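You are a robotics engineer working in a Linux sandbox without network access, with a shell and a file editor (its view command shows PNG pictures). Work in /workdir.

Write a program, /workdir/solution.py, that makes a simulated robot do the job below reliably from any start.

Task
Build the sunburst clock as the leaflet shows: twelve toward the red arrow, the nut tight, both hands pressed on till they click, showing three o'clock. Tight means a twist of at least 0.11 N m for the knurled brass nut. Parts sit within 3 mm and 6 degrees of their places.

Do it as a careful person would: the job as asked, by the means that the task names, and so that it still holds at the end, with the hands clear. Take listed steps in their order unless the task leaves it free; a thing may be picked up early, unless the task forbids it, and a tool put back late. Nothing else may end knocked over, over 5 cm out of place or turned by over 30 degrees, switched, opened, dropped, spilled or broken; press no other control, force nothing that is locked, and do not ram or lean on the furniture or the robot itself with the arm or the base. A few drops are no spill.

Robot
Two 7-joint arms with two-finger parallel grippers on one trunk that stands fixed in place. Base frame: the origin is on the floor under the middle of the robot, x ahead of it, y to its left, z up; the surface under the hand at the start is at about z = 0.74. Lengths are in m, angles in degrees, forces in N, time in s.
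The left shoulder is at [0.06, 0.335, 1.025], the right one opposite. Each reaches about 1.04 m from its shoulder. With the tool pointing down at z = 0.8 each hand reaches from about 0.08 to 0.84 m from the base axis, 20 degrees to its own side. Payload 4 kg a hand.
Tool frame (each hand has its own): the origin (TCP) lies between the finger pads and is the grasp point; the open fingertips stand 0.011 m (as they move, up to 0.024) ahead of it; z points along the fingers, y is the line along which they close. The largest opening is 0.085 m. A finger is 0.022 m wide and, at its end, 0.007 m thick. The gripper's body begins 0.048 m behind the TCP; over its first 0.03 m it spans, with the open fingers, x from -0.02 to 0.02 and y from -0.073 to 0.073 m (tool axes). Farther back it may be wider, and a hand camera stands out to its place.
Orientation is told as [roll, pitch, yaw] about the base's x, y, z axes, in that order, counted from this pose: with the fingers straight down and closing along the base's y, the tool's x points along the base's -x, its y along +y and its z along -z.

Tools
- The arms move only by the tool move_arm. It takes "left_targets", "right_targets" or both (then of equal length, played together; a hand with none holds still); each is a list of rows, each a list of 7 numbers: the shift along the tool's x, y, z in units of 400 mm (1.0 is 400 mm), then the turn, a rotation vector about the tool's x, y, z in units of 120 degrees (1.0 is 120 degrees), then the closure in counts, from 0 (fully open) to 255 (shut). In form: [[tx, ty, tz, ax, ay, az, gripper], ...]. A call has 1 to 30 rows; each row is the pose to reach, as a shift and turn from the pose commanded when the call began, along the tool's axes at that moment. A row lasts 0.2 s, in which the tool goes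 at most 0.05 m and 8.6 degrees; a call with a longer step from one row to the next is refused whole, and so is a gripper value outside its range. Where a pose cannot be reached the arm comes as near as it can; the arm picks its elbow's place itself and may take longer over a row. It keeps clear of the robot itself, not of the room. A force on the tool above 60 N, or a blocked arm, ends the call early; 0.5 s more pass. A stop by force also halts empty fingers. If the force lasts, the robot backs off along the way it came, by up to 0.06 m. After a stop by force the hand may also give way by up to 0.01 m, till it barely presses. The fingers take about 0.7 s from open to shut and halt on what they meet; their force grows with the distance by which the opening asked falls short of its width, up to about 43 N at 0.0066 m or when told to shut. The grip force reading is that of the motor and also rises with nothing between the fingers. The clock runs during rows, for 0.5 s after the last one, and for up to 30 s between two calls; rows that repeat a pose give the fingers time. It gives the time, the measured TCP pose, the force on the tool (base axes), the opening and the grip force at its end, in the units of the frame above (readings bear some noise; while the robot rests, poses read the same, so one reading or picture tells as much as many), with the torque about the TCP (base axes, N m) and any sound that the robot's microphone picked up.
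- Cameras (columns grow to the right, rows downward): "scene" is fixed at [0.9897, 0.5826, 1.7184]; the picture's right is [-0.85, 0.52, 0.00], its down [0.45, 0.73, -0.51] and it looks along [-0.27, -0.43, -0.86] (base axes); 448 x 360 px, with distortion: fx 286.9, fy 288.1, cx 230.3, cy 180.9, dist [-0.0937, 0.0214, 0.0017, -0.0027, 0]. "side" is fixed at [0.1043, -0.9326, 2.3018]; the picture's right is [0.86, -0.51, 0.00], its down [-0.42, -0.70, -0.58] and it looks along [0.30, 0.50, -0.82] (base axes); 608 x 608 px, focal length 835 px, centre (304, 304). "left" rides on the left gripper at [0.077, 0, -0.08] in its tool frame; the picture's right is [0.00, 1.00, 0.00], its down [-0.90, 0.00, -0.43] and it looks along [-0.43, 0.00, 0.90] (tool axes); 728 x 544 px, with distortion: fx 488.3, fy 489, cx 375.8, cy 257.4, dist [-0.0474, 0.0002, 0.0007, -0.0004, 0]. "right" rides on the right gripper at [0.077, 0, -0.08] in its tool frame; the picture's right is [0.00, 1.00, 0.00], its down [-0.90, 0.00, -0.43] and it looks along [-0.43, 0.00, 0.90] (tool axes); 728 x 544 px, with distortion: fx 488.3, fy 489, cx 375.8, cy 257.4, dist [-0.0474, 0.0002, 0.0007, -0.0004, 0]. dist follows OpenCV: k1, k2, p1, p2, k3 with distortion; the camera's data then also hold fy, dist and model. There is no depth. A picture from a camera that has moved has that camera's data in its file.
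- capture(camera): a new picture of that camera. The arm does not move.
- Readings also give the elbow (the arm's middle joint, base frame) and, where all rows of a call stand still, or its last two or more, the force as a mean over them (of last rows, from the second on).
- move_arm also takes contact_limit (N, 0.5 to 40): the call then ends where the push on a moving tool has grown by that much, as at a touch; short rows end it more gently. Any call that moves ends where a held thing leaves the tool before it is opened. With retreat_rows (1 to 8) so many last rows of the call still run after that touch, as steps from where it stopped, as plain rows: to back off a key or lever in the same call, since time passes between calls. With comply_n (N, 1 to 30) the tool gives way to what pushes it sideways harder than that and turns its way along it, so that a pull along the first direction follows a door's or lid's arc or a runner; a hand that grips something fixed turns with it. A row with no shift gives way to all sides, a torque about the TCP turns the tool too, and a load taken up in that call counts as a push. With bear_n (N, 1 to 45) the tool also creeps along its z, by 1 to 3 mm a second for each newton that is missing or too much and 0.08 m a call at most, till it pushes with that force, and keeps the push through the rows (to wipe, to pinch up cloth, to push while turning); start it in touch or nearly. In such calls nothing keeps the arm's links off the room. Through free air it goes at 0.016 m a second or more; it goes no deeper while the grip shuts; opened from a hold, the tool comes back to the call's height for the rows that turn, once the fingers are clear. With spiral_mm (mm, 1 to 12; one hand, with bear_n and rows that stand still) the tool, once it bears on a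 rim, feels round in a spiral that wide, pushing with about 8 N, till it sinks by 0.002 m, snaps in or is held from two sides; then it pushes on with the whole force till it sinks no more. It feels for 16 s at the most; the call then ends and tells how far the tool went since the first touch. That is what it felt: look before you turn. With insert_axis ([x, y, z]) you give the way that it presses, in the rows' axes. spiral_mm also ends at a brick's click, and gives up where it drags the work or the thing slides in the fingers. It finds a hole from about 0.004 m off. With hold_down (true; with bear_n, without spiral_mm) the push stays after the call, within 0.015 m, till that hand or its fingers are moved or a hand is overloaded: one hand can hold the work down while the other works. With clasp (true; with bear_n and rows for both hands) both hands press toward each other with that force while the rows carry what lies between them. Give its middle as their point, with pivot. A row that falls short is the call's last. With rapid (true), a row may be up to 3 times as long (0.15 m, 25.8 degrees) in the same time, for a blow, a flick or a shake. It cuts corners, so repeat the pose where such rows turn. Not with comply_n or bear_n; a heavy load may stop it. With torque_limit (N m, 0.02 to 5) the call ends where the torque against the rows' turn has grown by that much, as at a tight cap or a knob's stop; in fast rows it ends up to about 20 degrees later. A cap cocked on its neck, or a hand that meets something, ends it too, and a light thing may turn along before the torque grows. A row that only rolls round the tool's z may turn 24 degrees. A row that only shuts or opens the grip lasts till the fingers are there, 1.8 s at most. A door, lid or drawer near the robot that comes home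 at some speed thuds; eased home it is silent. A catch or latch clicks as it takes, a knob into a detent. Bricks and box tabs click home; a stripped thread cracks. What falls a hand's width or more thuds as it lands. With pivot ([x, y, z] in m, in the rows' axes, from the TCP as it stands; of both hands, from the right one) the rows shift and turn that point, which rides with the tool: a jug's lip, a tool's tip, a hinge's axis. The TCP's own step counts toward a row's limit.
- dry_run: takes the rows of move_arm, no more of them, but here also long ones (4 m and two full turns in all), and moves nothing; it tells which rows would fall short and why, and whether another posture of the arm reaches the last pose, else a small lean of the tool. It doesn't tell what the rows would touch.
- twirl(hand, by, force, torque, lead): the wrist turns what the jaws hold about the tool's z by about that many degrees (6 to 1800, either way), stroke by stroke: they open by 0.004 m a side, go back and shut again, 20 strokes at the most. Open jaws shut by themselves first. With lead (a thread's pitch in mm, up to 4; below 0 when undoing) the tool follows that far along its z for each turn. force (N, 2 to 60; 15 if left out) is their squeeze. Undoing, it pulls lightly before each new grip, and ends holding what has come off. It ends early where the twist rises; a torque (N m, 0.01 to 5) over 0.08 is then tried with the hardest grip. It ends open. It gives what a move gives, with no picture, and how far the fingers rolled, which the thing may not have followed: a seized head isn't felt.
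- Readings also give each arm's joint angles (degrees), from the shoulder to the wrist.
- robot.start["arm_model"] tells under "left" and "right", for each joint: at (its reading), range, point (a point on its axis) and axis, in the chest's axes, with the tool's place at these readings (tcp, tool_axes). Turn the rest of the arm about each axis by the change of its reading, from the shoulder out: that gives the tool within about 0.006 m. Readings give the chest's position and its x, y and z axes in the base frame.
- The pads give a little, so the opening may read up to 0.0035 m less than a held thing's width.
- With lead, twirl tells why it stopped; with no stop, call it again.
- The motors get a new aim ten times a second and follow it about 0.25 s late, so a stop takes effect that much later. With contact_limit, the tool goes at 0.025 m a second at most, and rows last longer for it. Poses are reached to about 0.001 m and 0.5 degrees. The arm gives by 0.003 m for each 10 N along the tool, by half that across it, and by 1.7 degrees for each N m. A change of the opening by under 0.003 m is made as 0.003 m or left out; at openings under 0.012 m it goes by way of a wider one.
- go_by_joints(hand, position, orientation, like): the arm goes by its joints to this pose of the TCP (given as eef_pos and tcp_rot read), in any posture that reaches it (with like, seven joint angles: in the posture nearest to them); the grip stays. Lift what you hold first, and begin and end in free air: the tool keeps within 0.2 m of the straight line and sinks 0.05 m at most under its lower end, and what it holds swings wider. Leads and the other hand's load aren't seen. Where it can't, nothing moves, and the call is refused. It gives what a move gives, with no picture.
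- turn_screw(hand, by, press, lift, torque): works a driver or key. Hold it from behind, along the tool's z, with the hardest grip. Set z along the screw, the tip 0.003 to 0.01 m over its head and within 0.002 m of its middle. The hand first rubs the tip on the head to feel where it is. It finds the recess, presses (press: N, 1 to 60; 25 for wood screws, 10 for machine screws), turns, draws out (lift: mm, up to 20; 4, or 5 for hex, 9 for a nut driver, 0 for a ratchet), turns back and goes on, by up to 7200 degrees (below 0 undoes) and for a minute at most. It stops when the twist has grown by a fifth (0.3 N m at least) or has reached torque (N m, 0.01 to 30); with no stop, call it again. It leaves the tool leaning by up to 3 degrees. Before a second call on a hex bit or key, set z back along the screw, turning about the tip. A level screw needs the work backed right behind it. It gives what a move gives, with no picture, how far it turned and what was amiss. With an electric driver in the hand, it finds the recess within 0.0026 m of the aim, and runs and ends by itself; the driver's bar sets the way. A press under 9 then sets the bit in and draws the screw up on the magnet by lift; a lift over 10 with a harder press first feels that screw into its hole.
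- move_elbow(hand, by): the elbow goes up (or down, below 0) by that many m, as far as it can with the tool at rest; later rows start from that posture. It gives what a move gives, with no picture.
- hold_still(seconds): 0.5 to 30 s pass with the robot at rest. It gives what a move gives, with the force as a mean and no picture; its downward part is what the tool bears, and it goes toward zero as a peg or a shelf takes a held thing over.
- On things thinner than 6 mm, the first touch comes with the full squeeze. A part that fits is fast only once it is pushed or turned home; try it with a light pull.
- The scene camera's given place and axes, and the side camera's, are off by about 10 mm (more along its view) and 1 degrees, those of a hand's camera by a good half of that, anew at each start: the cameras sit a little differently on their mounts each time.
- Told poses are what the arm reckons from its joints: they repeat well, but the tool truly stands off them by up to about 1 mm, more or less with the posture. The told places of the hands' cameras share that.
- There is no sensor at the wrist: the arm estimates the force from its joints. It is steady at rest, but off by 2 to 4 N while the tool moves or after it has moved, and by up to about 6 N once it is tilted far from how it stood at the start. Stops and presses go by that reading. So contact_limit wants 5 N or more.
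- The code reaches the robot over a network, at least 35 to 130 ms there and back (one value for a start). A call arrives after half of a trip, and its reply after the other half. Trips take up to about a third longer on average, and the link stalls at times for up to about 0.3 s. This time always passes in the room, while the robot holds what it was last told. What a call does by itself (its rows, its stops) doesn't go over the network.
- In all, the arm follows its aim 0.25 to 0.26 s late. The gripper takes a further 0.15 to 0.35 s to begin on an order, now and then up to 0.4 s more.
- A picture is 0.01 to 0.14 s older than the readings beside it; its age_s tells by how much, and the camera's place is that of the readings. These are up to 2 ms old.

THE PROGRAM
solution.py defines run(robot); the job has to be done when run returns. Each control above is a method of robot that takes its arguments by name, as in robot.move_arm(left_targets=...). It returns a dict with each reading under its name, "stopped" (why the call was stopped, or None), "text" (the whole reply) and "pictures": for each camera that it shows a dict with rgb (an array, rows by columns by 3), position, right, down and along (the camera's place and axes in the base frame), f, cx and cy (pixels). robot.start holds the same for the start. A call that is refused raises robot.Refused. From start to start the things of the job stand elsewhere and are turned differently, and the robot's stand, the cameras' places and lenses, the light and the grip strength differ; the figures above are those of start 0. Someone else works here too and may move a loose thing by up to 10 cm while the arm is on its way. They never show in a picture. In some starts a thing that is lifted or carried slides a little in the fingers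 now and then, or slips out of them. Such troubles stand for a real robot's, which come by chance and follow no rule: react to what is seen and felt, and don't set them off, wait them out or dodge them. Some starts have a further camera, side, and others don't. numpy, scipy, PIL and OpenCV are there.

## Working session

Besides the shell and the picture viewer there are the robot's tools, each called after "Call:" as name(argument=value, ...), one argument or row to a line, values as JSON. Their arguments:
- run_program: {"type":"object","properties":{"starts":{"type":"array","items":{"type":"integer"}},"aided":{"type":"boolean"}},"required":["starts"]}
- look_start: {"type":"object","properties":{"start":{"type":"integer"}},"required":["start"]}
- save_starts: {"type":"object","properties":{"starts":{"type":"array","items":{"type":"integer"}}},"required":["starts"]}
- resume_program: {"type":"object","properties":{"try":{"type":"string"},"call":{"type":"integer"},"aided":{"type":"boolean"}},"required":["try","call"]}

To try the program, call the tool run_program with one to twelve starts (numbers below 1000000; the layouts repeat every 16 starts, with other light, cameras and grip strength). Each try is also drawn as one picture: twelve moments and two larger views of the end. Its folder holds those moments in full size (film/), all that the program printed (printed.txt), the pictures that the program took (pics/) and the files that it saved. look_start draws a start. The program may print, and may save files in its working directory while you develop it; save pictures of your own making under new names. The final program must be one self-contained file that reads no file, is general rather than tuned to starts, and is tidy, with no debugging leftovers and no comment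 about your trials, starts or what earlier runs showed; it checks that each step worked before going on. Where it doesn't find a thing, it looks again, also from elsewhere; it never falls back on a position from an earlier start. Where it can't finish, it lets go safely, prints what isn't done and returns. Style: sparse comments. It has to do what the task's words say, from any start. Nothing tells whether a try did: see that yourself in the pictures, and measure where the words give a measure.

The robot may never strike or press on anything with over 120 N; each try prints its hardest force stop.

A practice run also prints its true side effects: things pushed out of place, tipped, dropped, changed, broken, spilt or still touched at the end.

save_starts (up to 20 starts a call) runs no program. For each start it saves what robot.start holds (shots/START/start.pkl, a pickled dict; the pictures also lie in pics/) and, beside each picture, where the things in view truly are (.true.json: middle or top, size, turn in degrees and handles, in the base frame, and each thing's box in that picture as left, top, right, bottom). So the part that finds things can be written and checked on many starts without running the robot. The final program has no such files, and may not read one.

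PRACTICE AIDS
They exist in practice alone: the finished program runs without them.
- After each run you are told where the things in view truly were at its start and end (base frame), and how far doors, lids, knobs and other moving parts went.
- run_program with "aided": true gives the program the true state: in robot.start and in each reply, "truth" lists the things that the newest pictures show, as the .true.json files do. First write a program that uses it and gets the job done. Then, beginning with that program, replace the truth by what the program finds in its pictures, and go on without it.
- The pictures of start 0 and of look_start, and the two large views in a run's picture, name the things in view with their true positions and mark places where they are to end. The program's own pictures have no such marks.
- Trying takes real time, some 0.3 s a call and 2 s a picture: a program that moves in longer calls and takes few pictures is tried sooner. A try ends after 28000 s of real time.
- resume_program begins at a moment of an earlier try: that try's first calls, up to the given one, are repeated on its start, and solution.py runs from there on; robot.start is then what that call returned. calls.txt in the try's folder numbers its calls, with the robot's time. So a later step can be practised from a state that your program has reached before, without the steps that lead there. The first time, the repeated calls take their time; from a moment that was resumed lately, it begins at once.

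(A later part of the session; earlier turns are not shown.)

```bash
cd /workdir; python3 -c "
import pickle,cv2,numpy as np
d=pickle.load(open('shots/9/start.pkl','rb'))
im=d['pictures']['side']['rgb'][:,:,::-1]
cv2.imwrite('v/a.png',cv2.resize(im[40:360,0:320],None,fx=4,fy=4,interpolation=cv2.INTER_CUBIC))
for s in range(16):
    d=pickle.load(open(f'shots/{s}/start.pkl','rb'))
    p=d['pictures']
    print(s,p['scene']['position'],p['scene']['f'],p['side']['position'],p['left']['f'],p['left']['cx'],p['left']['cy'],p['left'].get('dist'),p['right']['f'], d['left_elbow'], d['chest position'], d['chest axes'][0], np.array(p['left']['position'])-d['left_eef_pos'],p['left']['along'])
"
```

```text
0 [0.9897 0.5826 1.7184] 286.9 [ 0.1043 -0.9326  2.3018] 488.3 375.8 257.4 [-0.0474  0.0002  0.0007 -0.0004  0.    ] 488.3 [0.2819, 0.336, 1.382] [0.0, 0.0001, 1.0247] [1.0, -0.0004, 0.0] [-0.0775  0.0007  0.0801] [ 4.313e-01  4.000e-04 -9.022e-01]
1 [0.4959 0.6476 1.6772] 314.3 [-0.0471 -1.0798  2.0487] 488.3 375.8 257.4 [-0.0474  0.0002  0.0007 -0.0004  0.    ] 488.3 [0.1701, 0.3391, 1.4308] [0.0001, 0.0, 1.0246] [1.0, -0.0004, 0.0] [-0.0779  0.0002  0.0802] [ 4.296e-01 -4.000e-04 -9.030e-01]
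2 [0.8793 0.6326 1.6227] 291.7 [ 0.364  -0.5095  1.6223] 488.3 375.8 257.4 [-0.0474  0.0002  0.0007 -0.0004  0.    ] 488.3 [0.188, 0.3449, 1.4249] [0.0001, -0.0002, 1.0249] [1.0, -0.0004, 0.0] [-0.0762 -0.001   0.0801] [ 4.296e-01 -1.000e-04 -9.030e-01]
3 [ 0.4298 -0.5856  1.6173] 353.0 [1.0459 0.4704 1.6173] 488.3 375.8 257.4 [-0.0474  0.0002  0.0007 -0.0004  0.    ] 488.3 [0.183, 0.3242, 1.427] [0.0, 0.0002, 1.0249] [1.0, -0.0004, 0.0] [-0.0778  0.001   0.0801] [ 0.4304 -0.0013 -0.9027]
4 [0.478  0.6107 1.6746] 311.9 [ 1.0262 -0.353   1.6753] 488.3 375.8 257.4 [-0.0474  0.0002  0.0007 -0.0004  0.    ] 488.3 [0.2709, 0.5261, 1.3319] [-0.0001, 0.0002, 1.0249] [1.0, -0.0004, 0.0] [-0.0778  0.0011  0.08  ] [ 4.310e-01  5.000e-04 -9.024e-01]
5 [0.3856 0.505  1.6725] 323.8 [1.0869 0.591  1.5168] 488.3 375.8 257.4 [-0.0474  0.0002  0.0007 -0.0004  0.    ] 488.3 [0.2061, 0.3471, 1.419] [-0.0001, -0.0001, 1.0249] [1.0, -0.0004, 0.0] [-0.0782  0.      0.0797] [ 4.333e-01 -2.000e-04 -9.012e-01]
6 [0.4315 0.5141 1.5972] 338.2 [ 0.9853 -0.97    1.7075] 488.3 375.8 257.4 [-0.0474  0.0002  0.0007 -0.0004  0.    ] 488.3 [0.2, 0.306, 1.421] [-0.0, -0.0, 1.0248] [1.0, -0.0004, 0.0] [-0.0758 -0.0001  0.0799] [ 4.294e-01 -7.000e-04 -9.031e-01]
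7 [0.0908 0.6887 1.3915] 401.5 [ 0.0171 -1.0261  1.5559] 488.3 375.8 257.4 [-0.0474  0.0002  0.0007 -0.0004  0.    ] 488.3 [0.1639, 0.3441, 1.4321] [0.0001, 0.0001, 1.0248] [1.0, -0.0004, 0.0] [-0.0771 -0.001   0.0801] [ 0.4288  0.0017 -0.9035]
8 [ 0.4696 -0.6858  1.4622] 344.6 [ 1.0596 -0.6263  1.3988] 488.3 375.8 257.4 [-0.0474  0.0002  0.0007 -0.0004  0.    ] 488.3 [0.274, 0.3469, 1.3871] [-0.0001, 0.0, 1.0248] [1.0, -0.0004, 0.0] [-0.0767  0.0016  0.0803] [ 0.4281 -0.0022 -0.9038]
9 [ 1.0465 -0.612   1.456 ] 363.0 [0.1624 0.5742 1.456 ] 488.3 375.8 257.4 [-0.0474  0.0002  0.0007 -0.0004  0.    ] 488.3 [0.2029, 0.342, 1.4211] [0.0, -0.0001, 1.0249] [1.0, -0.0004, 0.0] [-0.0761 -0.001   0.08  ] [ 0.4289 -0.0013 -0.9034]
10 [ 0.4094 -0.8494  1.3605] 336.1 [ 0.961  -0.6725  1.5343] 488.3 375.8 257.4 [-0.0474  0.0002  0.0007 -0.0004  0.    ] 488.3 [0.1611, 0.3311, 1.4331] [-0.0001, 0.0001, 1.0247] [1.0, -0.0004, 0.0] [-0.0756  0.0005  0.0801] [ 4.290e-01 -5.000e-04 -9.033e-01]
11 [ 0.5569 -0.4392  1.7086] 302.7 [ 0.0422 -0.7915  1.6327] 488.3 375.8 257.4 [-0.0474  0.0002  0.0007 -0.0004  0.    ] 488.3 [0.225, 0.5341, 1.354] [-0.0001, -0.0001, 1.0248] [1.0, -0.0004, 0.0] [-0.0774 -0.001   0.0802] [ 0.4308  0.0013 -0.9024]
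12 [ 0.4874 -0.708   1.5136] 335.6 [1.0048 0.6033 1.6164] 488.3 375.8 257.4 [-0.0474  0.0002  0.0007 -0.0004  0.    ] 488.3 [0.241, 0.3651, 1.4028] [0.0001, -0.0, 1.0249] [1.0, 0.0, 0.0] [-0.0759  0.0003  0.0798] [ 4.306e-01 -6.000e-04 -9.025e-01]
13 [ 0.991  -0.9161  1.7787] 428.1 [ 0.0781 -1.2672  1.921 ] 488.3 375.8 257.4 [-0.0474  0.0002  0.0007 -0.0004  0.    ] 488.3 [0.1811, 0.3171, 1.428] [-0.0001, 0.0001, 1.0247] [1.0, -0.0004, 0.0] [-0.0763  0.0013  0.0799] [ 0.4306 -0.0014 -0.9026]
14 [ 0.724  -0.8973  1.4467] 326.3 [0.4477 0.0385 1.8681] 488.3 375.8 257.4 [-0.0474  0.0002  0.0007 -0.0004  0.    ] 488.3 [0.1771, 0.338, 1.4291] [-0.0, -0.0, 1.0246] [1.0, -0.0004, 0.0] [-0.0756  0.      0.0798] [ 4.296e-01  3.000e-04 -9.031e-01]
15 [ 0.4682 -0.5208  1.6451] 361.4 [-0.014 -0.784  2.236] 488.3 375.8 257.4 [-0.0474  0.0002  0.0007 -0.0004  0.    ] 488.3 [0.2372, 0.3759, 1.4041] [-0.0001, -0.0002, 1.0248] [1.0, 0.0, 0.0] [-0.0769  0.0009  0.0799] [ 4.316e-01  1.000e-04 -9.020e-01]
```

View /workdir/v/a.png

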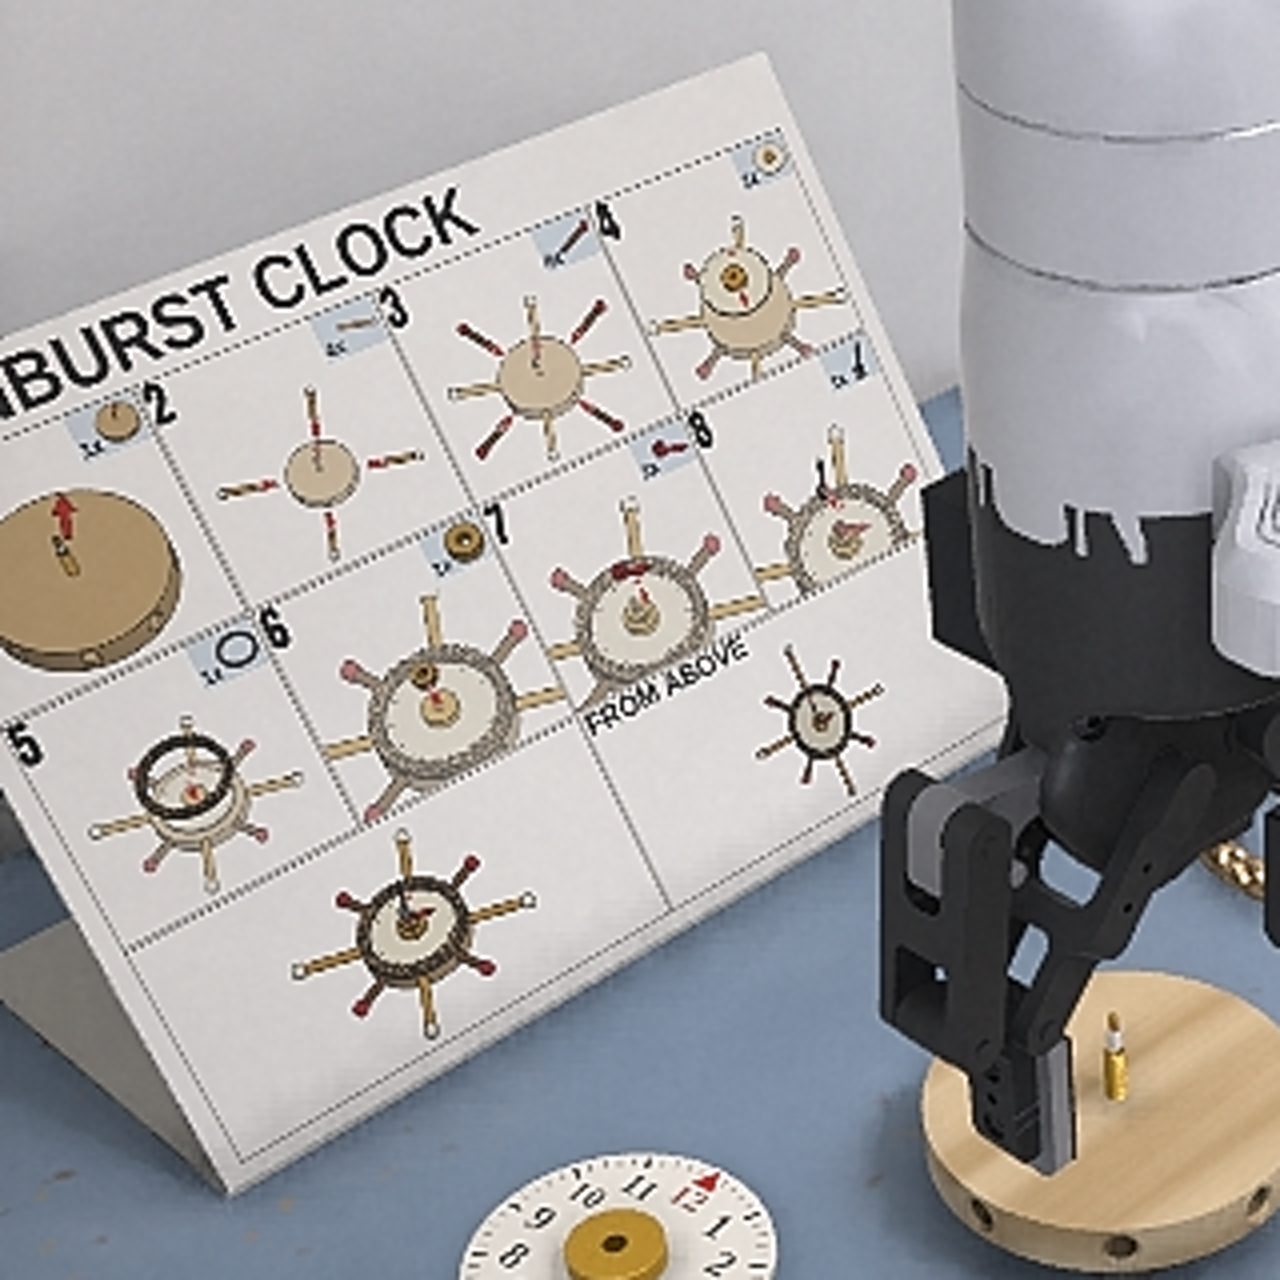

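View /workdir/runs/002_start9/pics/000_side.png

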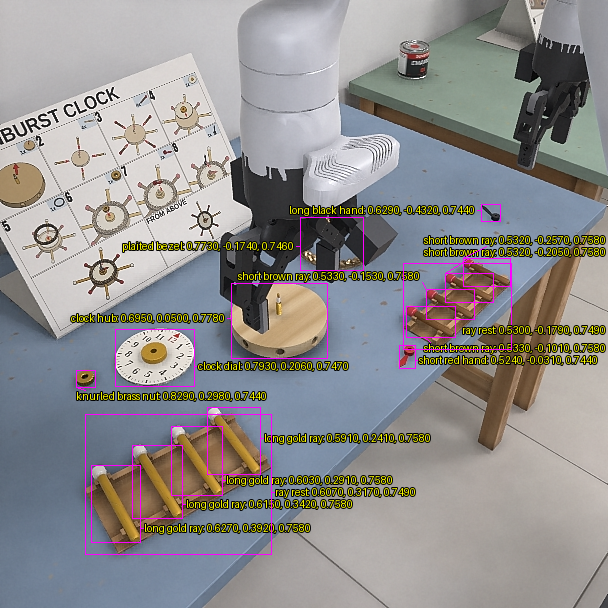

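```bash
cd /workdir; mkdir -p dev; cat > dev/lib0.py <<'EOF'
import pickle
import numpy as np
import cv2
from scipy.spatial.transform import Rotation as Rot

R0 = np.diag([-1.0, 1.0, -1.0])
def rpy(r, p, y):
    return Rot.from_euler('xyz', [r, p, y], degrees=True).as_matrix() @ R0

class B:
    def __init__(s, robot):
        s.r = robot
        s.last = robot.start
        s.g = {'left': 0, 'right': 0}
        s.n = 0
        s.shots = []
    def pose(s, h):
        return np.array(s.last[h + '_eef_pos']), rpy(*s.last[h + '_tcp_rot'])
    def rows(s, h, p, R, step=0.04, astep=8.0, g=None):
        p0, Ra = s.pose(h)
        d = Ra.T @ (np.array(p) - p0)
        w = Rot.from_matrix(Ra.T @ R).as_rotvec(degrees=True)
        n = int(max(1, np.ceil(np.linalg.norm(d) / step), np.ceil(np.linalg.norm(w) / astep)))
        return d, w, n
    def go(s, h, p, R=None, step=0.04, astep=8.0, g=None, hold=0, **kw):
        if R is None: R = s.pose(h)[1]
        if g is not None: s.g[h] = g
        while True:
            d, w, n = s.rows(h, p, R, step, astep)
            m = min(n, 30 - hold)
            rows = [list(d * (i + 1) / n / 0.4) + list(w * (i + 1) / n / 120) + [s.g[h]] for i in range(m)]
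            rows += [rows[-1]] * hold
            s.last = s.r.move_arm(**{h + '_targets': [[float(v) for v in r] for r in rows]}, **kw)
            if m == n or s.last['stopped']: break
        return s.last
    def grip(s, h, g, n=1, **kw):
        s.g[h] = g
        s.last = s.r.move_arm(**{h + '_targets': [[0, 0, 0, 0, 0, 0, g]] * n}, **kw)
        return s.last
    def say(s, h, tag=''):
        l = s.last
        print(tag, 't', l['time_s'], 'pos', l[h + '_eef_pos'], 'rot', l[h + '_tcp_rot'], 'F', l[h + '_contact_force'], 'M', l[h + '_moment'], 'open', l[h + '_opening'], l[h + '_grasp_force'], 'stop', l['stopped'], 'J', l[h + '_joint angles'])
    def shot(s, c, tag=''):
        r = s.r.capture(camera=c)
        s.last = r
        s.shots.append((tag, c, r))
        pickle.dump(s.shots, open('shots.pkl', 'wb'))
        return r
    def view(s, h, target, dist, yaw, pitch=0.0):
        R = rpy(0, pitch, yaw)
        cam = np.array([0.077, 0, -0.08]); al = np.array([-0.43, 0, 0.903])
        p = np.array(target) - R @ (cam + al * dist)
        s.go(h, p, R)
        s.say(h, 'view')
        return s.shot(h)

def truth(r, name):
    t = r['truth']
    if isinstance(t, dict): t = t['things']
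    return [x for x in t if x['name'] == name]
EOF
cat dev/lib0.py > solution.py; cat >> solution.py <<'EOF'

def run(robot):
    b = B(robot)
    print(robot.start['truth'])
    T = lambda n: truth(robot.start, n)
    hub = np.array(T('clock hub')[0]['centre'])
    b.go('right', [0.5, -0.35, 1.05])
    r = b.go('left', [0.6, 0.1, 1.05])
    print(r.keys(), r['pictures'].keys())
    print(r['text'])
    b.view('left', [1.05, 0.1, 0.88], 0.36, 0, -35)
    b.view('left', [1.05, 0.18, 0.9], 0.23, 0, -35)
    b.view('left', [1.05, -0.0, 0.9], 0.23, 0, -35)
    b.go('left', [0.6, 0.1, 1.0], rpy(0, 0, 0))
    b.view('left', hub, 0.22, 0, 0)
    b.view('left', hub + [0, 0, 0.02], 0.15, 0, 0)
    b.view('left', hub + [0, 0, 0.02], 0.15, 0, -35)
    b.view('left', hub + [-0.07, 0, -0.02], 0.17, 0, -35)
    b.go('left', [0.6, 0.2, 0.95], rpy(0, 0, 0))
    d = np.array(T('clock dial')[0]['centre'])
    b.view('left', d, 0.18, 0, 0)
    b.view('left', d, 0.18, 0, -30)
    d = np.array(T('knurled brass nut')[0]['centre'])
    b.go('left', d + [0, 0, 0.15], rpy(0, 0, 0))
    b.view('left', d, 0.14, 0, 0)
    d = np.array(T('long gold ray')[0]['centre'])
    b.go('left', d + [0, 0, 0.15], rpy(0, 0, 0))
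    b.view('left', d, 0.16, 0, 0)
    b.view('left', d, 0.16, -70, 0)
    b.go('left', [0.5, 0.35, 1.05], rpy(0, 0, 0))
    for n in ['short red hand', 'long black hand', 'plaited bezel', 'short brown ray']:
        d = np.array(T(n)[0]['centre'])
        b.go('right', d + [0, 0, 0.17], rpy(0, 0, 0))
        b.view('right', d, 0.14 if 'hand' in n else 0.17, 0, 0)
        b.view('right', d, 0.14 if 'hand' in n else 0.17, 60, 0)
        b.go('right', d + [0, 0, 0.17], rpy(0, 0, 0))
    b.go('right', [0.5, -0.35, 1.05])
    for g in (0, 100, 200, 255):
        b.grip('right', g); b.say('right', g); b.shot('right')
EOF
```

```text
(no output)
```

Call:
run_program(
  starts=[0],
  aided=true,
)

```text
start 0: the program crashed; ended at 4 s after 4 calls; force stops 0; side effects: none; picture: runs/003_start0/film.png
truly, at the start (base frame, m): long gold ray middle [0.709, 0.273, 0.758], turned -84.0 degrees; long gold ray middle [0.715, 0.222, 0.758], turned -84.0 degrees; long gold ray middle [0.72, 0.17, 0.758], turned -84.0 degrees; long gold ray middle [0.725, 0.118, 0.758], turned -84.0 degrees; short brown ray middle [0.598, -0.279, 0.758], turned -74.0 degrees; short brown ray middle [0.612, -0.329, 0.758], turned -74.0 degrees; short brown ray middle [0.626, -0.379, 0.758], turned -74.0 degrees; short brown ray middle [0.64, -0.429, 0.758], turned -74.0 degrees; clock dial middle [0.871, 0.425, 0.747], turned -131.0 degrees; plaited bezel middle [0.796, -0.217, 0.746], turned -55.0 degrees; knurled brass nut middle [0.507, 0.168, 0.744], turned 114.0 degrees; short red hand middle [0.518, -0.319, 0.744], turned -92.0 degrees; long black hand middle [0.575, -0.032, 0.744], turned 21.0 degrees; ray rest middle [0.617, -0.355, 0.749], turned -74.0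 degrees; ray rest middle [0.715, 0.196, 0.749], turned -84.0 degrees; clock hub middle [0.695, 0.0, 0.778], turned -90.0 degrees
truly, at the end (base frame, m): long gold ray middle [0.709, 0.273, 0.758], turned -84.0 degrees; long gold ray middle [0.715, 0.222, 0.758], turned -84.0 degrees; long gold ray middle [0.72, 0.17, 0.758], turned -84.0 degrees; long gold ray middle [0.725, 0.118, 0.758], turned -84.0 degrees; short brown ray middle [0.598, -0.279, 0.758], turned -74.0 degrees; short brown ray middle [0.612, -0.329, 0.758], turned -74.0 degrees; short brown ray middle [0.626, -0.379, 0.758], turned -74.0 degrees; short brown ray middle [0.64, -0.429, 0.758], turned -74.0 degrees; clock dial middle [0.871, 0.425, 0.747], turned -131.0 degrees; plaited bezel middle [0.796, -0.217, 0.746], turned -55.0 degrees; knurled brass nut middle [0.507, 0.168, 0.744], turned 114.0 degrees; short red hand middle [0.518, -0.319, 0.744], turned -92.0 degrees; long black hand middle [0.575, -0.032, 0.744], turned 21.0 degrees; leaflet middle [1.031, -0.014, 0.873], turned -94.0 degrees; clock hub middle [0.695, 0.0, 0.778], turned -90.0 degrees; ray rest middle [0.617, -0.355, 0.749], turned -74.0 degrees
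ay rest', 'centre': [0.715, 0.196, 0.749], 'size': [0.2, 0.098, 0.018], 'yaw': -84.0, 'tilt': 0, 'foot_top_z': [0.74, 0.758]}, {'name': 'clock hub', 'centre': [0.695, 0.0, 0.778], 'size': [0.14, 0.14, 0.076], 'yaw': -90.0, 'tilt': 0, 'foot_top_z': [0.74, 0.816]}]
dict_keys(['stopped', 'text', 'time_s', 'left_eef_pos', 'left_tcp_rot', 'left_contact_force', 'left_moment', 'left_opening', 'left_grasp_force', 'left_joint angles', 'left_elbow', 'right_eef_pos', 'right_tcp_rot', 'right_contact_force', 'right_moment', 'right_opening', 'right_grasp_force', 'right_joint angles', 'right_elbow', "left joints allow a turn about the tool's z of", 'chest position', 'chest axes', 'truth', 'pictures']) dict_keys([])
time_s: 2.4
left_eef_pos: [0.5995, 0.1001, 1.0502]
left_tcp_rot: [0.0, 0.2, 0.0]
left_contact_force: [0.3, -2.0, -0.4]
left_moment: [0.25, 0.03, -0.16]
left_opening: 0.0852
left_grasp_force: 0.1
left_joint angles: [10.8, 44.0, -33.6, 45.8, 22.6, 95.1, 145.7]
left_elbow: [0.346, 0.2821, 1.33]
right_eef_pos: [0.5001, -0.3497, 1.0503]
right_tcp_rot: [0.0, -0.1, -0.1]
right_contact_force: [-1.2, -1.0, 0.0]
right_moment: [0.1, -0.27, -0.02]
right_opening: 0.0852
right_grasp_force: 0.1
right_joint angles: [-40.6, 30.2, -62.7, 82.1, 26.8, 83.6, 158.2]
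right_elbow: [0.2111, -0.4709, 1.3911]
left joints allow a turn about the tool's z of: [30.0, -350.0]
chest position: [0.0, 0.0001, 1.0247]
chest axes: [[1.0, 0.0, 0.0], [0.0, 1.0, 0.0], [0.0, 0.0, 1.0]]
view t 4.3 pos [0.8464, 0.0992, 1.0372] rot [0.2, -35.1, 0.0] F [-0.7, -1.6, 0.3] M [0.21, -0.14, 0.19] open 0.0852 0.0 stop None J [14.3, 55.0, -24.9, 33.8, 38.0, 63.0, 148.3]
Traceback (most recent call last):
  File "solution.py", line 72, in run
    b.view('left', [1.05, 0.18, 0.9], 0.23, 0, -35)
    ~~~~~~^^^^^^^^^^^^^^^^^^^^^^^^^^^^^^^^^^^^^^^^^
  File "solution.py", line 53, in view
    s.go(h, p, R)
    ~~~~^^^^^^^^^
  File "solution.py", line 29, in go
    d, w, n = s.rows(h, p, R, step, astep)
              ~~~~~~^^^^^^^^^^^^^^^^^^^^^^
  File "solution.py", line 20, in rows
    p0, Ra = s.pose(h)
             ~~~~~~^^^
  File "solution.py", line 18, in pose
    return np.array(s.last[h + '_eef_pos']), rpy(*s.last[h + '_tcp_rot'])
                    ~~~~~~^^^^^^^^^^^^^^^^
KeyError: 'left_eef_pos'
```

```bash
cd /workdir; sed -i 's/^        s.last = r$/        r["state"] = {k: v for k, v in s.last.items() if k != "pictures"}/' dev/lib0.py solution.py; sed -i 's/    print(robot.start\[.truth.\])//' solution.py; ls runs/003_start0 runs/003_start0/*; cat runs/003_start0/calls.txt
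```

```text
runs/003_start0/calls.txt
runs/003_start0/film.png
runs/003_start0/printed.txt
runs/003_start0/shots.pkl
runs/003_start0/solution.py

runs/003_start0:
calls.txt
film
film.png
pics
printed.txt
shots.pkl
solution.py

runs/003_start0/film:
00_0s.png
01_0s.png
02_0s.png
03_0s.png
04_0s.png
05_0s.png
06_4s.png
07_4s.png
08_4s.png
09_4s.png
10_4s.png
11_4s.png

runs/003_start0/pics:
000_left.json
000_left.png
000_right.json
000_right.png
000_scene.json
000_scene.png
000_side.json
000_side.png
004_left.json
004_left.png
1 1.2 s move_arm
2 2.4 s move_arm
3 4.3 s move_arm
4 4.3 s capture
```

Call:
run_program(
  starts=[0],
  aided=true,
)

```text
start 0: the program ran to its end; ended at 77 s after 64 calls; force stops 0; side effects: none; picture: runs/004_start0/film.png
truly, at the start (base frame, m): long gold ray middle [0.709, 0.273, 0.758], turned -84.0 degrees; long gold ray middle [0.715, 0.222, 0.758], turned -84.0 degrees; long gold ray middle [0.72, 0.17, 0.758], turned -84.0 degrees; long gold ray middle [0.725, 0.118, 0.758], turned -84.0 degrees; short brown ray middle [0.598, -0.279, 0.758], turned -74.0 degrees; short brown ray middle [0.612, -0.329, 0.758], turned -74.0 degrees; short brown ray middle [0.626, -0.379, 0.758], turned -74.0 degrees; short brown ray middle [0.64, -0.429, 0.758], turned -74.0 degrees; clock dial middle [0.871, 0.425, 0.747], turned -131.0 degrees; plaited bezel middle [0.796, -0.217, 0.746], turned -55.0 degrees; knurled brass nut middle [0.507, 0.168, 0.744], turned 114.0 degrees; short red hand middle [0.518, -0.319, 0.744], turned -92.0 degrees; long black hand middle [0.575, -0.032, 0.744], turned 21.0 degrees; ray rest middle [0.617, -0.355, 0.749], turned -74.0 degrees; ray rest middle [0.715, 0.196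, 0.749], turned -84.0 degrees; clock hub middle [0.695, 0.0, 0.778], turned -90.0 degrees
truly, at the end (base frame, m): long gold ray middle [0.709, 0.273, 0.758], turned -84.0 degrees; long gold ray middle [0.715, 0.222, 0.758], turned -84.0 degrees; long gold ray middle [0.72, 0.17, 0.758], turned -84.0 degrees; long gold ray middle [0.725, 0.118, 0.758], turned -84.0 degrees; short brown ray middle [0.598, -0.279, 0.758], turned -74.0 degrees; short brown ray middle [0.612, -0.329, 0.758], turned -74.0 degrees; short brown ray middle [0.626, -0.379, 0.758], turned -74.0 degrees; short brown ray middle [0.64, -0.429, 0.758], turned -74.0 degrees; clock dial middle [0.871, 0.425, 0.747], turned -131.0 degrees; plaited bezel middle [0.796, -0.217, 0.746], turned -55.0 degrees; knurled brass nut middle [0.507, 0.168, 0.744], turned 114.0 degrees; short red hand middle [0.518, -0.319, 0.744], turned -92.0 degrees; long black hand middle [0.575, -0.032, 0.744], turned 21.0 degrees; ray rest middle [0.617, -0.355, 0.749], turned -74.0 degrees; ray rest middle [0.715, 0.196, 0.749], turned -84.0 degrees
5, 113.3]
view t 32.2 pos [0.7174, 0.273, 0.8227] rot [0.1, 0.0, 0.3] F [0.0, -0.7, 1.1] M [0.03, 0.06, 0.2] open 0.0852 0.1 stop None J [-13.2, 72.3, -64.7, 48.2, 60.0, 84.3, 150.3]
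view t 34.6 pos [0.7143, 0.27, 0.8223] rot [0.2, -0.2, -30.5] F [0.7, -1.3, -0.1] M [0.1, 0.18, 0.03] open 0.0852 0.1 stop None J [-14.5, 85.3, -100.4, 49.7, 93.4, 100.8, 175.2]
view t 40.6 pos [0.5352, -0.3189, 0.7901] rot [0.0, 0.1, -0.1] F [-0.6, -0.8, 1.9] M [-0.05, -0.05, 0.02] open 0.0852 0.1 stop None J [-26.3, 51.0, -45.9, 98.4, 45.7, 51.3, 140.5]
view t 43.4 pos [0.5263, -0.3046, 0.7912] rot [0.1, -0.1, 60.1] F [0.7, 0.0, 2.6] M [-0.07, 0.22, 0.06] open 0.0852 0.0 stop None J [-35.3, 89.7, -101.4, 99.8, 87.7, 101.1, 175.3]
view t 49.2 pos [0.5919, -0.0304, 0.7911] rot [0.2, 0.0, 0.2] F [2.1, 0.0, 1.8] M [-0.06, 0.27, 0.01] open 0.0852 0.1 stop None J [2.5, 80.4, -84.2, 65.8, 78.7, 88.5, 112.5]
view t 51.6 pos [0.5833, -0.018, 0.7907] rot [-0.2, -0.3, 59.7] F [0.0, -1.0, 1.5] M [0.17, -0.05, -0.05] open 0.0852 0.1 stop None J [3.7, 82.0, -87.4, 66.5, 81.9, 90.6, 169.7]
view t 57.5 pos [0.7623, -0.1901, 0.8931] rot [0.3, -0.5, 0.1] F [1.2, 0.5, 1.2] M [-0.27, 0.2, 0.09] open 0.0852 0.1 stop None J [11.4, 76.9, -78.1, 1.1, 77.7, 102.4, 167.5]
view t 59.6 pos [0.7659, -0.1933, 0.8845] rot [0.3, -0.6, 7.3] F [-0.8, -0.1, 2.4] M [-0.21, 0.0, 0.01] open 0.0852 0.0 stop None J [11.0, 77.6, -77.8, 1.1, 77.3, 101.5, 175.1]
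view t 65.3 pos [0.6016, -0.2796, 0.8315] rot [-0.1, 0.0, -0.2] F [1.6, 0.7, 1.9] M [-0.18, 0.26, 0.09] open 0.0852 0.1 stop None J [-27.9, 72.7, -83.2, 81.1, 71.9, 86.3, 128.1]
view t 68.0 pos [0.5999, -0.2763, 0.8309] rot [-0.1, 0.0, 51.5] F [0.4, -1.2, -1.6] M [0.16, -0.02, 0.0] open 0.0852 0.1 stop None J [-24.9, 90.3, -109.9, 81.8, 93.4, 109.7, 175.4]
0 t 72.2 pos [0.5009, -0.3508, 1.0495] rot [0.0, 0.1, -0.1] F [0.5, -0.4, -0.1] M [-0.05, 0.09, -0.14] open 0.0852 0.1 stop None J [-44.7, 50.9, -97.3, 81.7, 51.6, 100.9, 136.5]
100 t 73.7 pos [0.5009, -0.3508, 1.0495] rot [0.0, 0.1, -0.1] F [0.5, -0.3, -0.1] M [-0.06, 0.08, -0.14] open 0.0524 0.1 stop None J [-44.7, 50.9, -97.3, 81.7, 51.6, 100.9, 136.5]
200 t 75.1 pos [0.5009, -0.3508, 1.0495] rot [0.0, 0.1, -0.1] F [0.5, -0.3, -0.1] M [-0.06, 0.09, -0.14] open 0.0184 0.0 stop None J [-44.7, 50.9, -97.3, 81.7, 51.6, 100.9, 136.5]
255 t 76.5 pos [0.5009, -0.3508, 1.0495] rot [0.0, 0.1, -0.1] F [0.5, -0.3, -0.1] M [-0.06, 0.08, -0.14] open 0.0 32.1 stop None J [-44.7, 50.9, -97.3, 81.7, 51.6, 100.9, 136.5]
```

```bash
cd /workdir; head -c 2500 runs/004_start0/printed.txt | tail -c 1700; grep view runs/004_start0/printed.txt | head -12 | cut -c1-200; ls runs/004_start0/pics/*.png; python3 -c "
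import pickle
s=pickle.load(open('runs/004_start0/shots.pkl','rb'))
print(s[0][2].keys(), s[0][2]['text'])"
```

```text
-0.1, -0.1]
right_contact_force: [0.1, -0.2, 0.5]
right_moment: [0.1, -0.03, -0.04]
right_opening: 0.0852
right_grasp_force: 0.1
right_joint angles: [-40.5, 30.2, -62.7, 82.0, 26.8, 83.7, 158.1]
right_elbow: [0.2121, -0.4709, 1.3911]
left joints allow a turn about the tool's z of: [30.0, -350.0]
chest position: [0.0, 0.0001, 1.0247]
chest axes: [[1.0, 0.0, 0.0], [0.0, 1.0, 0.0], [0.0, 0.0, 1.0]]
view t 4.3 pos [0.8456, 0.1006, 1.0363] rot [0.0, -34.8, 0.2] F [-0.8, -1.4, 0.1] M [0.16, -0.19, 0.17] open 0.0852 0.0 stop None J [14.1, 55.0, -25.1, 33.7, 37.8, 63.2, 148.4]
view t 5.8 pos [0.9108, 0.1468, 1.0101] rot [-0.1, -35.6, 0.1] F [-1.0, -1.9, 0.7] M [0.12, -0.2, 0.05] open 0.0852 0.0 stop None J [14.5, 70.1, -26.2, 3.9, 35.5, 72.2, 163.5]
view t 7.1 pos [0.9114, 0.1385, 1.0089] rot [-0.1, -35.9, -0.3] F [-1.2, -2.6, 0.0] M [0.27, -0.18, 0.2] open 0.0852 0.1 stop None J [15.4, 70.9, -24.7, 2.3, 34.1, 72.5, 163.9]
view t 11.2 pos [0.6773, -0.0009, 0.8954] rot [0.2, 0.5, 0.2] F [0.9, -0.7, -0.6] M [0.05, 0.13, 0.01] open 0.0852 0.1 stop None J [24.7, 69.3, -26.8, 17.6, 24.9, 95.3, 147.3]
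view t 12.5 pos [0.7057, 0.0014, 0.8522] rot [-0.5, -0.2, 0.1] F [0.3, -1.4, -0.2] M [0.08, 0.06, 0.1] open 0.0852 0.1 stop None J [26.6, 79.2, -25.6, 1.1, 25.1, 99.3, 152.8]
view t 14.8 pos [0.6748, -0.0011, 0.8522] rot [0.5, -34.9, -0.6] F [-0.9, -2.1, -0.1] M [0.18, -0.31, 0.18] open 0.0852 0.1 stop None J [34.9, 47.6, -3.8, 82.7, 50.6, 30.2, 103.4]
view t 16.0 pos [0.5863, 0.0002, 0.8202] rot [-0.2, -35.0, 0.0] F [0.4, -3.2, 0.4] M [0.38, 0.0, 0.32] open 0.0852 0.0 stop None J [49.0, 44.2, 9.0, 99.7, 60.3, 19.7, 81.3]
view t 21.9 pos [0.7732, 0.3444, 0.873] rot [0.1, 0.0, 0.0] F [0.6,view t 4.3 pos [0.8456, 0.1006, 1.0363] rot [0.0, -34.8, 0.2] F [-0.8, -1.4, 0.1] M [0.16, -0.19, 0.17] open 0.0852 0.0 stop None J [14.1, 55.0, -25.1, 33.7, 37.8, 63.2, 148.4]
view t 5.8 pos [0.9108, 0.1468, 1.0101] rot [-0.1, -35.6, 0.1] F [-1.0, -1.9, 0.7] M [0.12, -0.2, 0.05] open 0.0852 0.0 stop None J [14.5, 70.1, -26.2, 3.9, 35.5, 72.2, 163.5]
view t 7.1 pos [0.9114, 0.1385, 1.0089] rot [-0.1, -35.9, -0.3] F [-1.2, -2.6, 0.0] M [0.27, -0.18, 0.2] open 0.0852 0.1 stop None J [15.4, 70.9, -24.7, 2.3, 34.1, 72.5, 163.9]
view t 11.2 pos [0.6773, -0.0009, 0.8954] rot [0.2, 0.5, 0.2] F [0.9, -0.7, -0.6] M [0.05, 0.13, 0.01] open 0.0852 0.1 stop None J [24.7, 69.3, -26.8, 17.6, 24.9, 95.3, 147.3]
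view t 12.5 pos [0.7057, 0.0014, 0.8522] rot [-0.5, -0.2, 0.1] F [0.3, -1.4, -0.2] M [0.08, 0.06, 0.1] open 0.0852 0.1 stop None J [26.6, 79.2, -25.6, 1.1, 25.1, 99.3, 152.8]
view t 14.8 pos [0.6748, -0.0011, 0.8522] rot [0.5, -34.9, -0.6] F [-0.9, -2.1, -0.1] M [0.18, -0.31, 0.18] open 0.0852 0.1 stop None J [34.9, 47.6, -3.8, 82.7, 50.6, 30.2, 103.4]
view t 16.0 pos [0.5863, 0.0002, 0.8202] rot [-0.2, -35.0, 0.0] F [0.4, -3.2, 0.4] M [0.38, 0.0, 0.32] open 0.0852 0.0 stop None J [49.0, 44.2, 9.0, 99.7, 60.3, 19.7, 81.3]
view t 21.9 pos [0.7732, 0.3444, 0.873] rot [0.1, 0.0, 0.0] F [0.6, -1.3, 0.0] M [0.17, -0.02, 0.0] open 0.0852 0.1 stop None J [-4.9, 75.3, -53.3, 11.8, 51.5, 97.5, 175.4]
view t 23.6 pos [0.8283, 0.424, 0.8192] rot [-0.2, -29.8, 0.1] F [-0.1, -3.1, 0.9] M [0.36, -0.08, 0.28] open 0.0852 0.0 stop None J [-32.3, 73.1, -65.2, 62.9, 78.0, 50.3, 149.3]
view t 28.3 pos [0.5234, 0.1677, 0.7907] rot [0.1, 0.1, -0.2] F [0.5, -1.0, 0.5] M [0.01, 0.08, -0.13] open 0.0852 0.0 stop None J [-14.9, 62.2, -64.5, 94.7, 61.4, 65.5, 113.3]
view t 32.2 pos [0.7174, 0.273, 0.8227] rot [0.1, 0.0, 0.3] F [0.0, -0.7, 1.1] M [0.03, 0.06, 0.2] open 0.0852 0.1 stop None J [-13.2, 72.3, -64.7, 48.2, 60.0, 84.3, 150.3]
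view t 34.6 pos [0.7143, 0.27, 0.8223] rot [0.2, -0.2, -30.5] F [0.7, -1.3, -0.1] M [0.1, 0.18, 0.03] open 0.0852 0.1 stop None J [-14.5, 85.3, -100.4, 49.7, 93.4, 100.8, 175.2]
runs/004_start0/pics/000_left.png
runs/004_start0/pics/000_right.png
runs/004_start0/pics/000_scene.png
runs/004_start0/pics/000_side.png
runs/004_start0/pics/004_left.png
runs/004_start0/pics/007_left.png
runs/004_start0/pics/009_left.png
runs/004_start0/pics/013_left.png
runs/004_start0/pics/015_left.png
runs/004_start0/pics/017_left.png
runs/004_start0/pics/019_left.png
runs/004_start0/pics/023_left.png
runs/004_start0/pics/025_left.png
runs/004_start0/pics/029_left.png
runs/004_start0/pics/033_left.png
runs/004_start0/pics/035_left.png
runs/004_start0/pics/040_right.png
runs/004_start0/pics/043_right.png
runs/004_start0/pics/048_right.png
runs/004_start0/pics/050_right.png
runs/004_start0/pics/055_right.png
runs/004_start0/pics/057_right.png
runs/004_start0/pics/062_right.png
runs/004_start0/pics/064_right.png
runs/004_start0/pics/069_right.png
runs/004_start0/pics/071_right.png
runs/004_start0/pics/074_right.png
runs/004_start0/pics/076_right.png
dict_keys(['stopped', 'text', 'taken', 'truth', 'pictures', 'state']) taken
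```

```bash
cd /workdir; cat > dev/mont.py <<'EOF'
import sys,cv2,numpy as np
# usage: mont.py out cols scale files...
out,cols,sc=sys.argv[1],int(sys.argv[2]),float(sys.argv[3])
ims=[]
for f in sys.argv[4:]:
    im=cv2.imread(f)
    im=cv2.resize(im,(int(728*sc),int(544*sc)),interpolation=cv2.INTER_AREA if sc<1 else cv2.INTER_CUBIC)
    cv2.putText(im,f.split('/')[-1][:-4],(4,16),0,0.55,(0,255,255),2)
    ims.append(im)
while len(ims)%cols: ims.append(ims[0]*0)
cv2.imwrite(out,np.vstack([np.hstack(ims[i:i+cols]) for i in range(0,len(ims),cols)]))
EOF
P=runs/004_start0/pics; python3 -c "
import cv2
im=cv2.imread('$P/007_left.png'); cv2.imwrite('v/a.png',cv2.resize(im[::-1,::-1],None,fx=2,fy=2,interpolation=cv2.INTER_CUBIC))
im=cv2.imread('$P/004_left.png'); cv2.imwrite('v/c.png',cv2.resize(im[::-1,::-1],None,fx=2,fy=2,interpolation=cv2.INTER_CUBIC))"
python3 dev/mont.py v/b.png 2 1 $P/013* -o 2>/dev/null; python3 dev/mont.py v/b.png 2 1 $P/013_left.png $P/015_left.png $P/017_left.png $P/019_left.png
```

```text
(no output)
```

View /workdir/v/a.png

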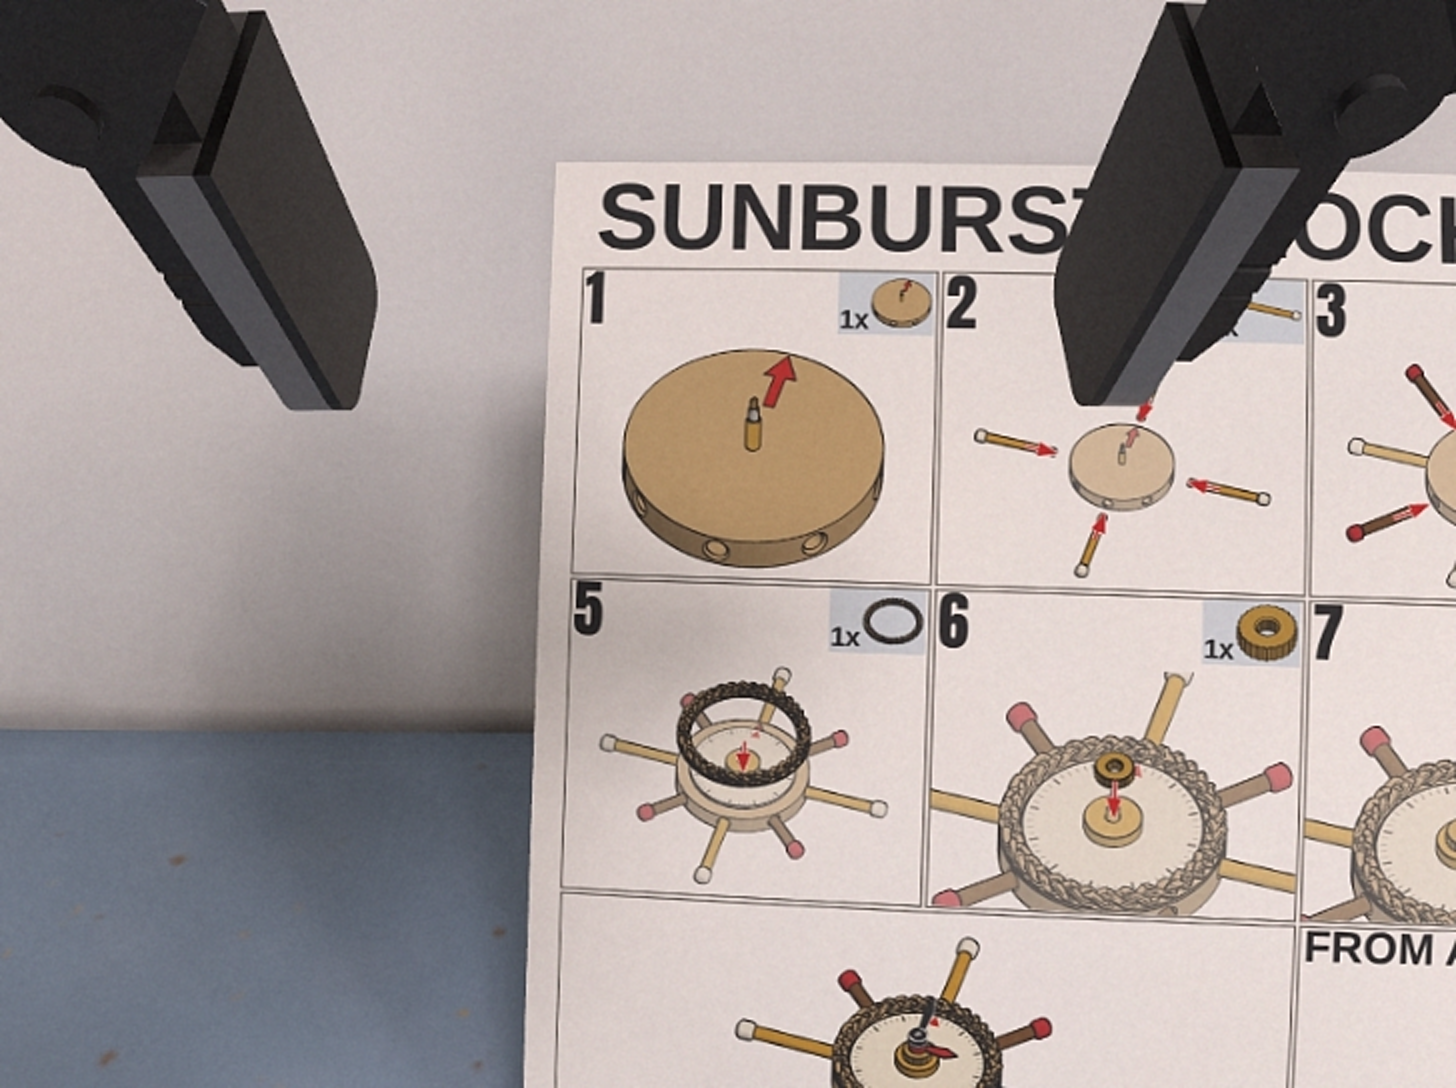

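View /workdir/v/b.png

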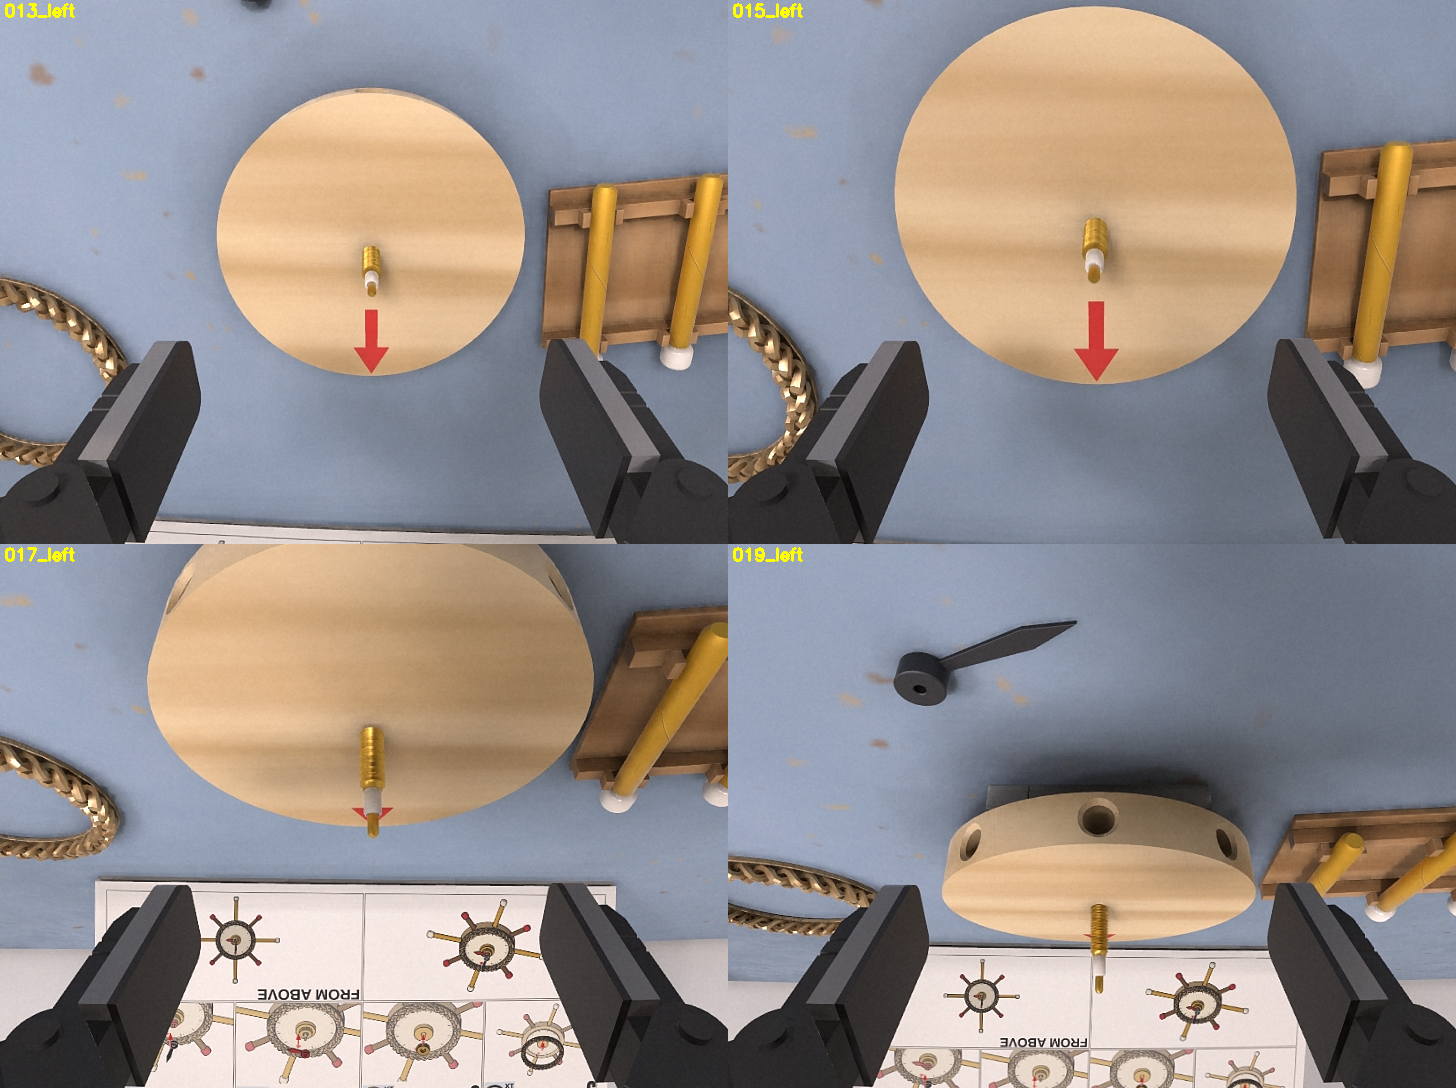

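```bash
cd /workdir; P=runs/004_start0/pics; python3 dev/mont.py v/b.png 2 1 $P/025_left.png $P/029_left.png $P/033_left.png $P/043_right.png $P/048_right.png $P/055_right.png $P/062_right.png $P/076_right.png
```

```text
(no output)
```

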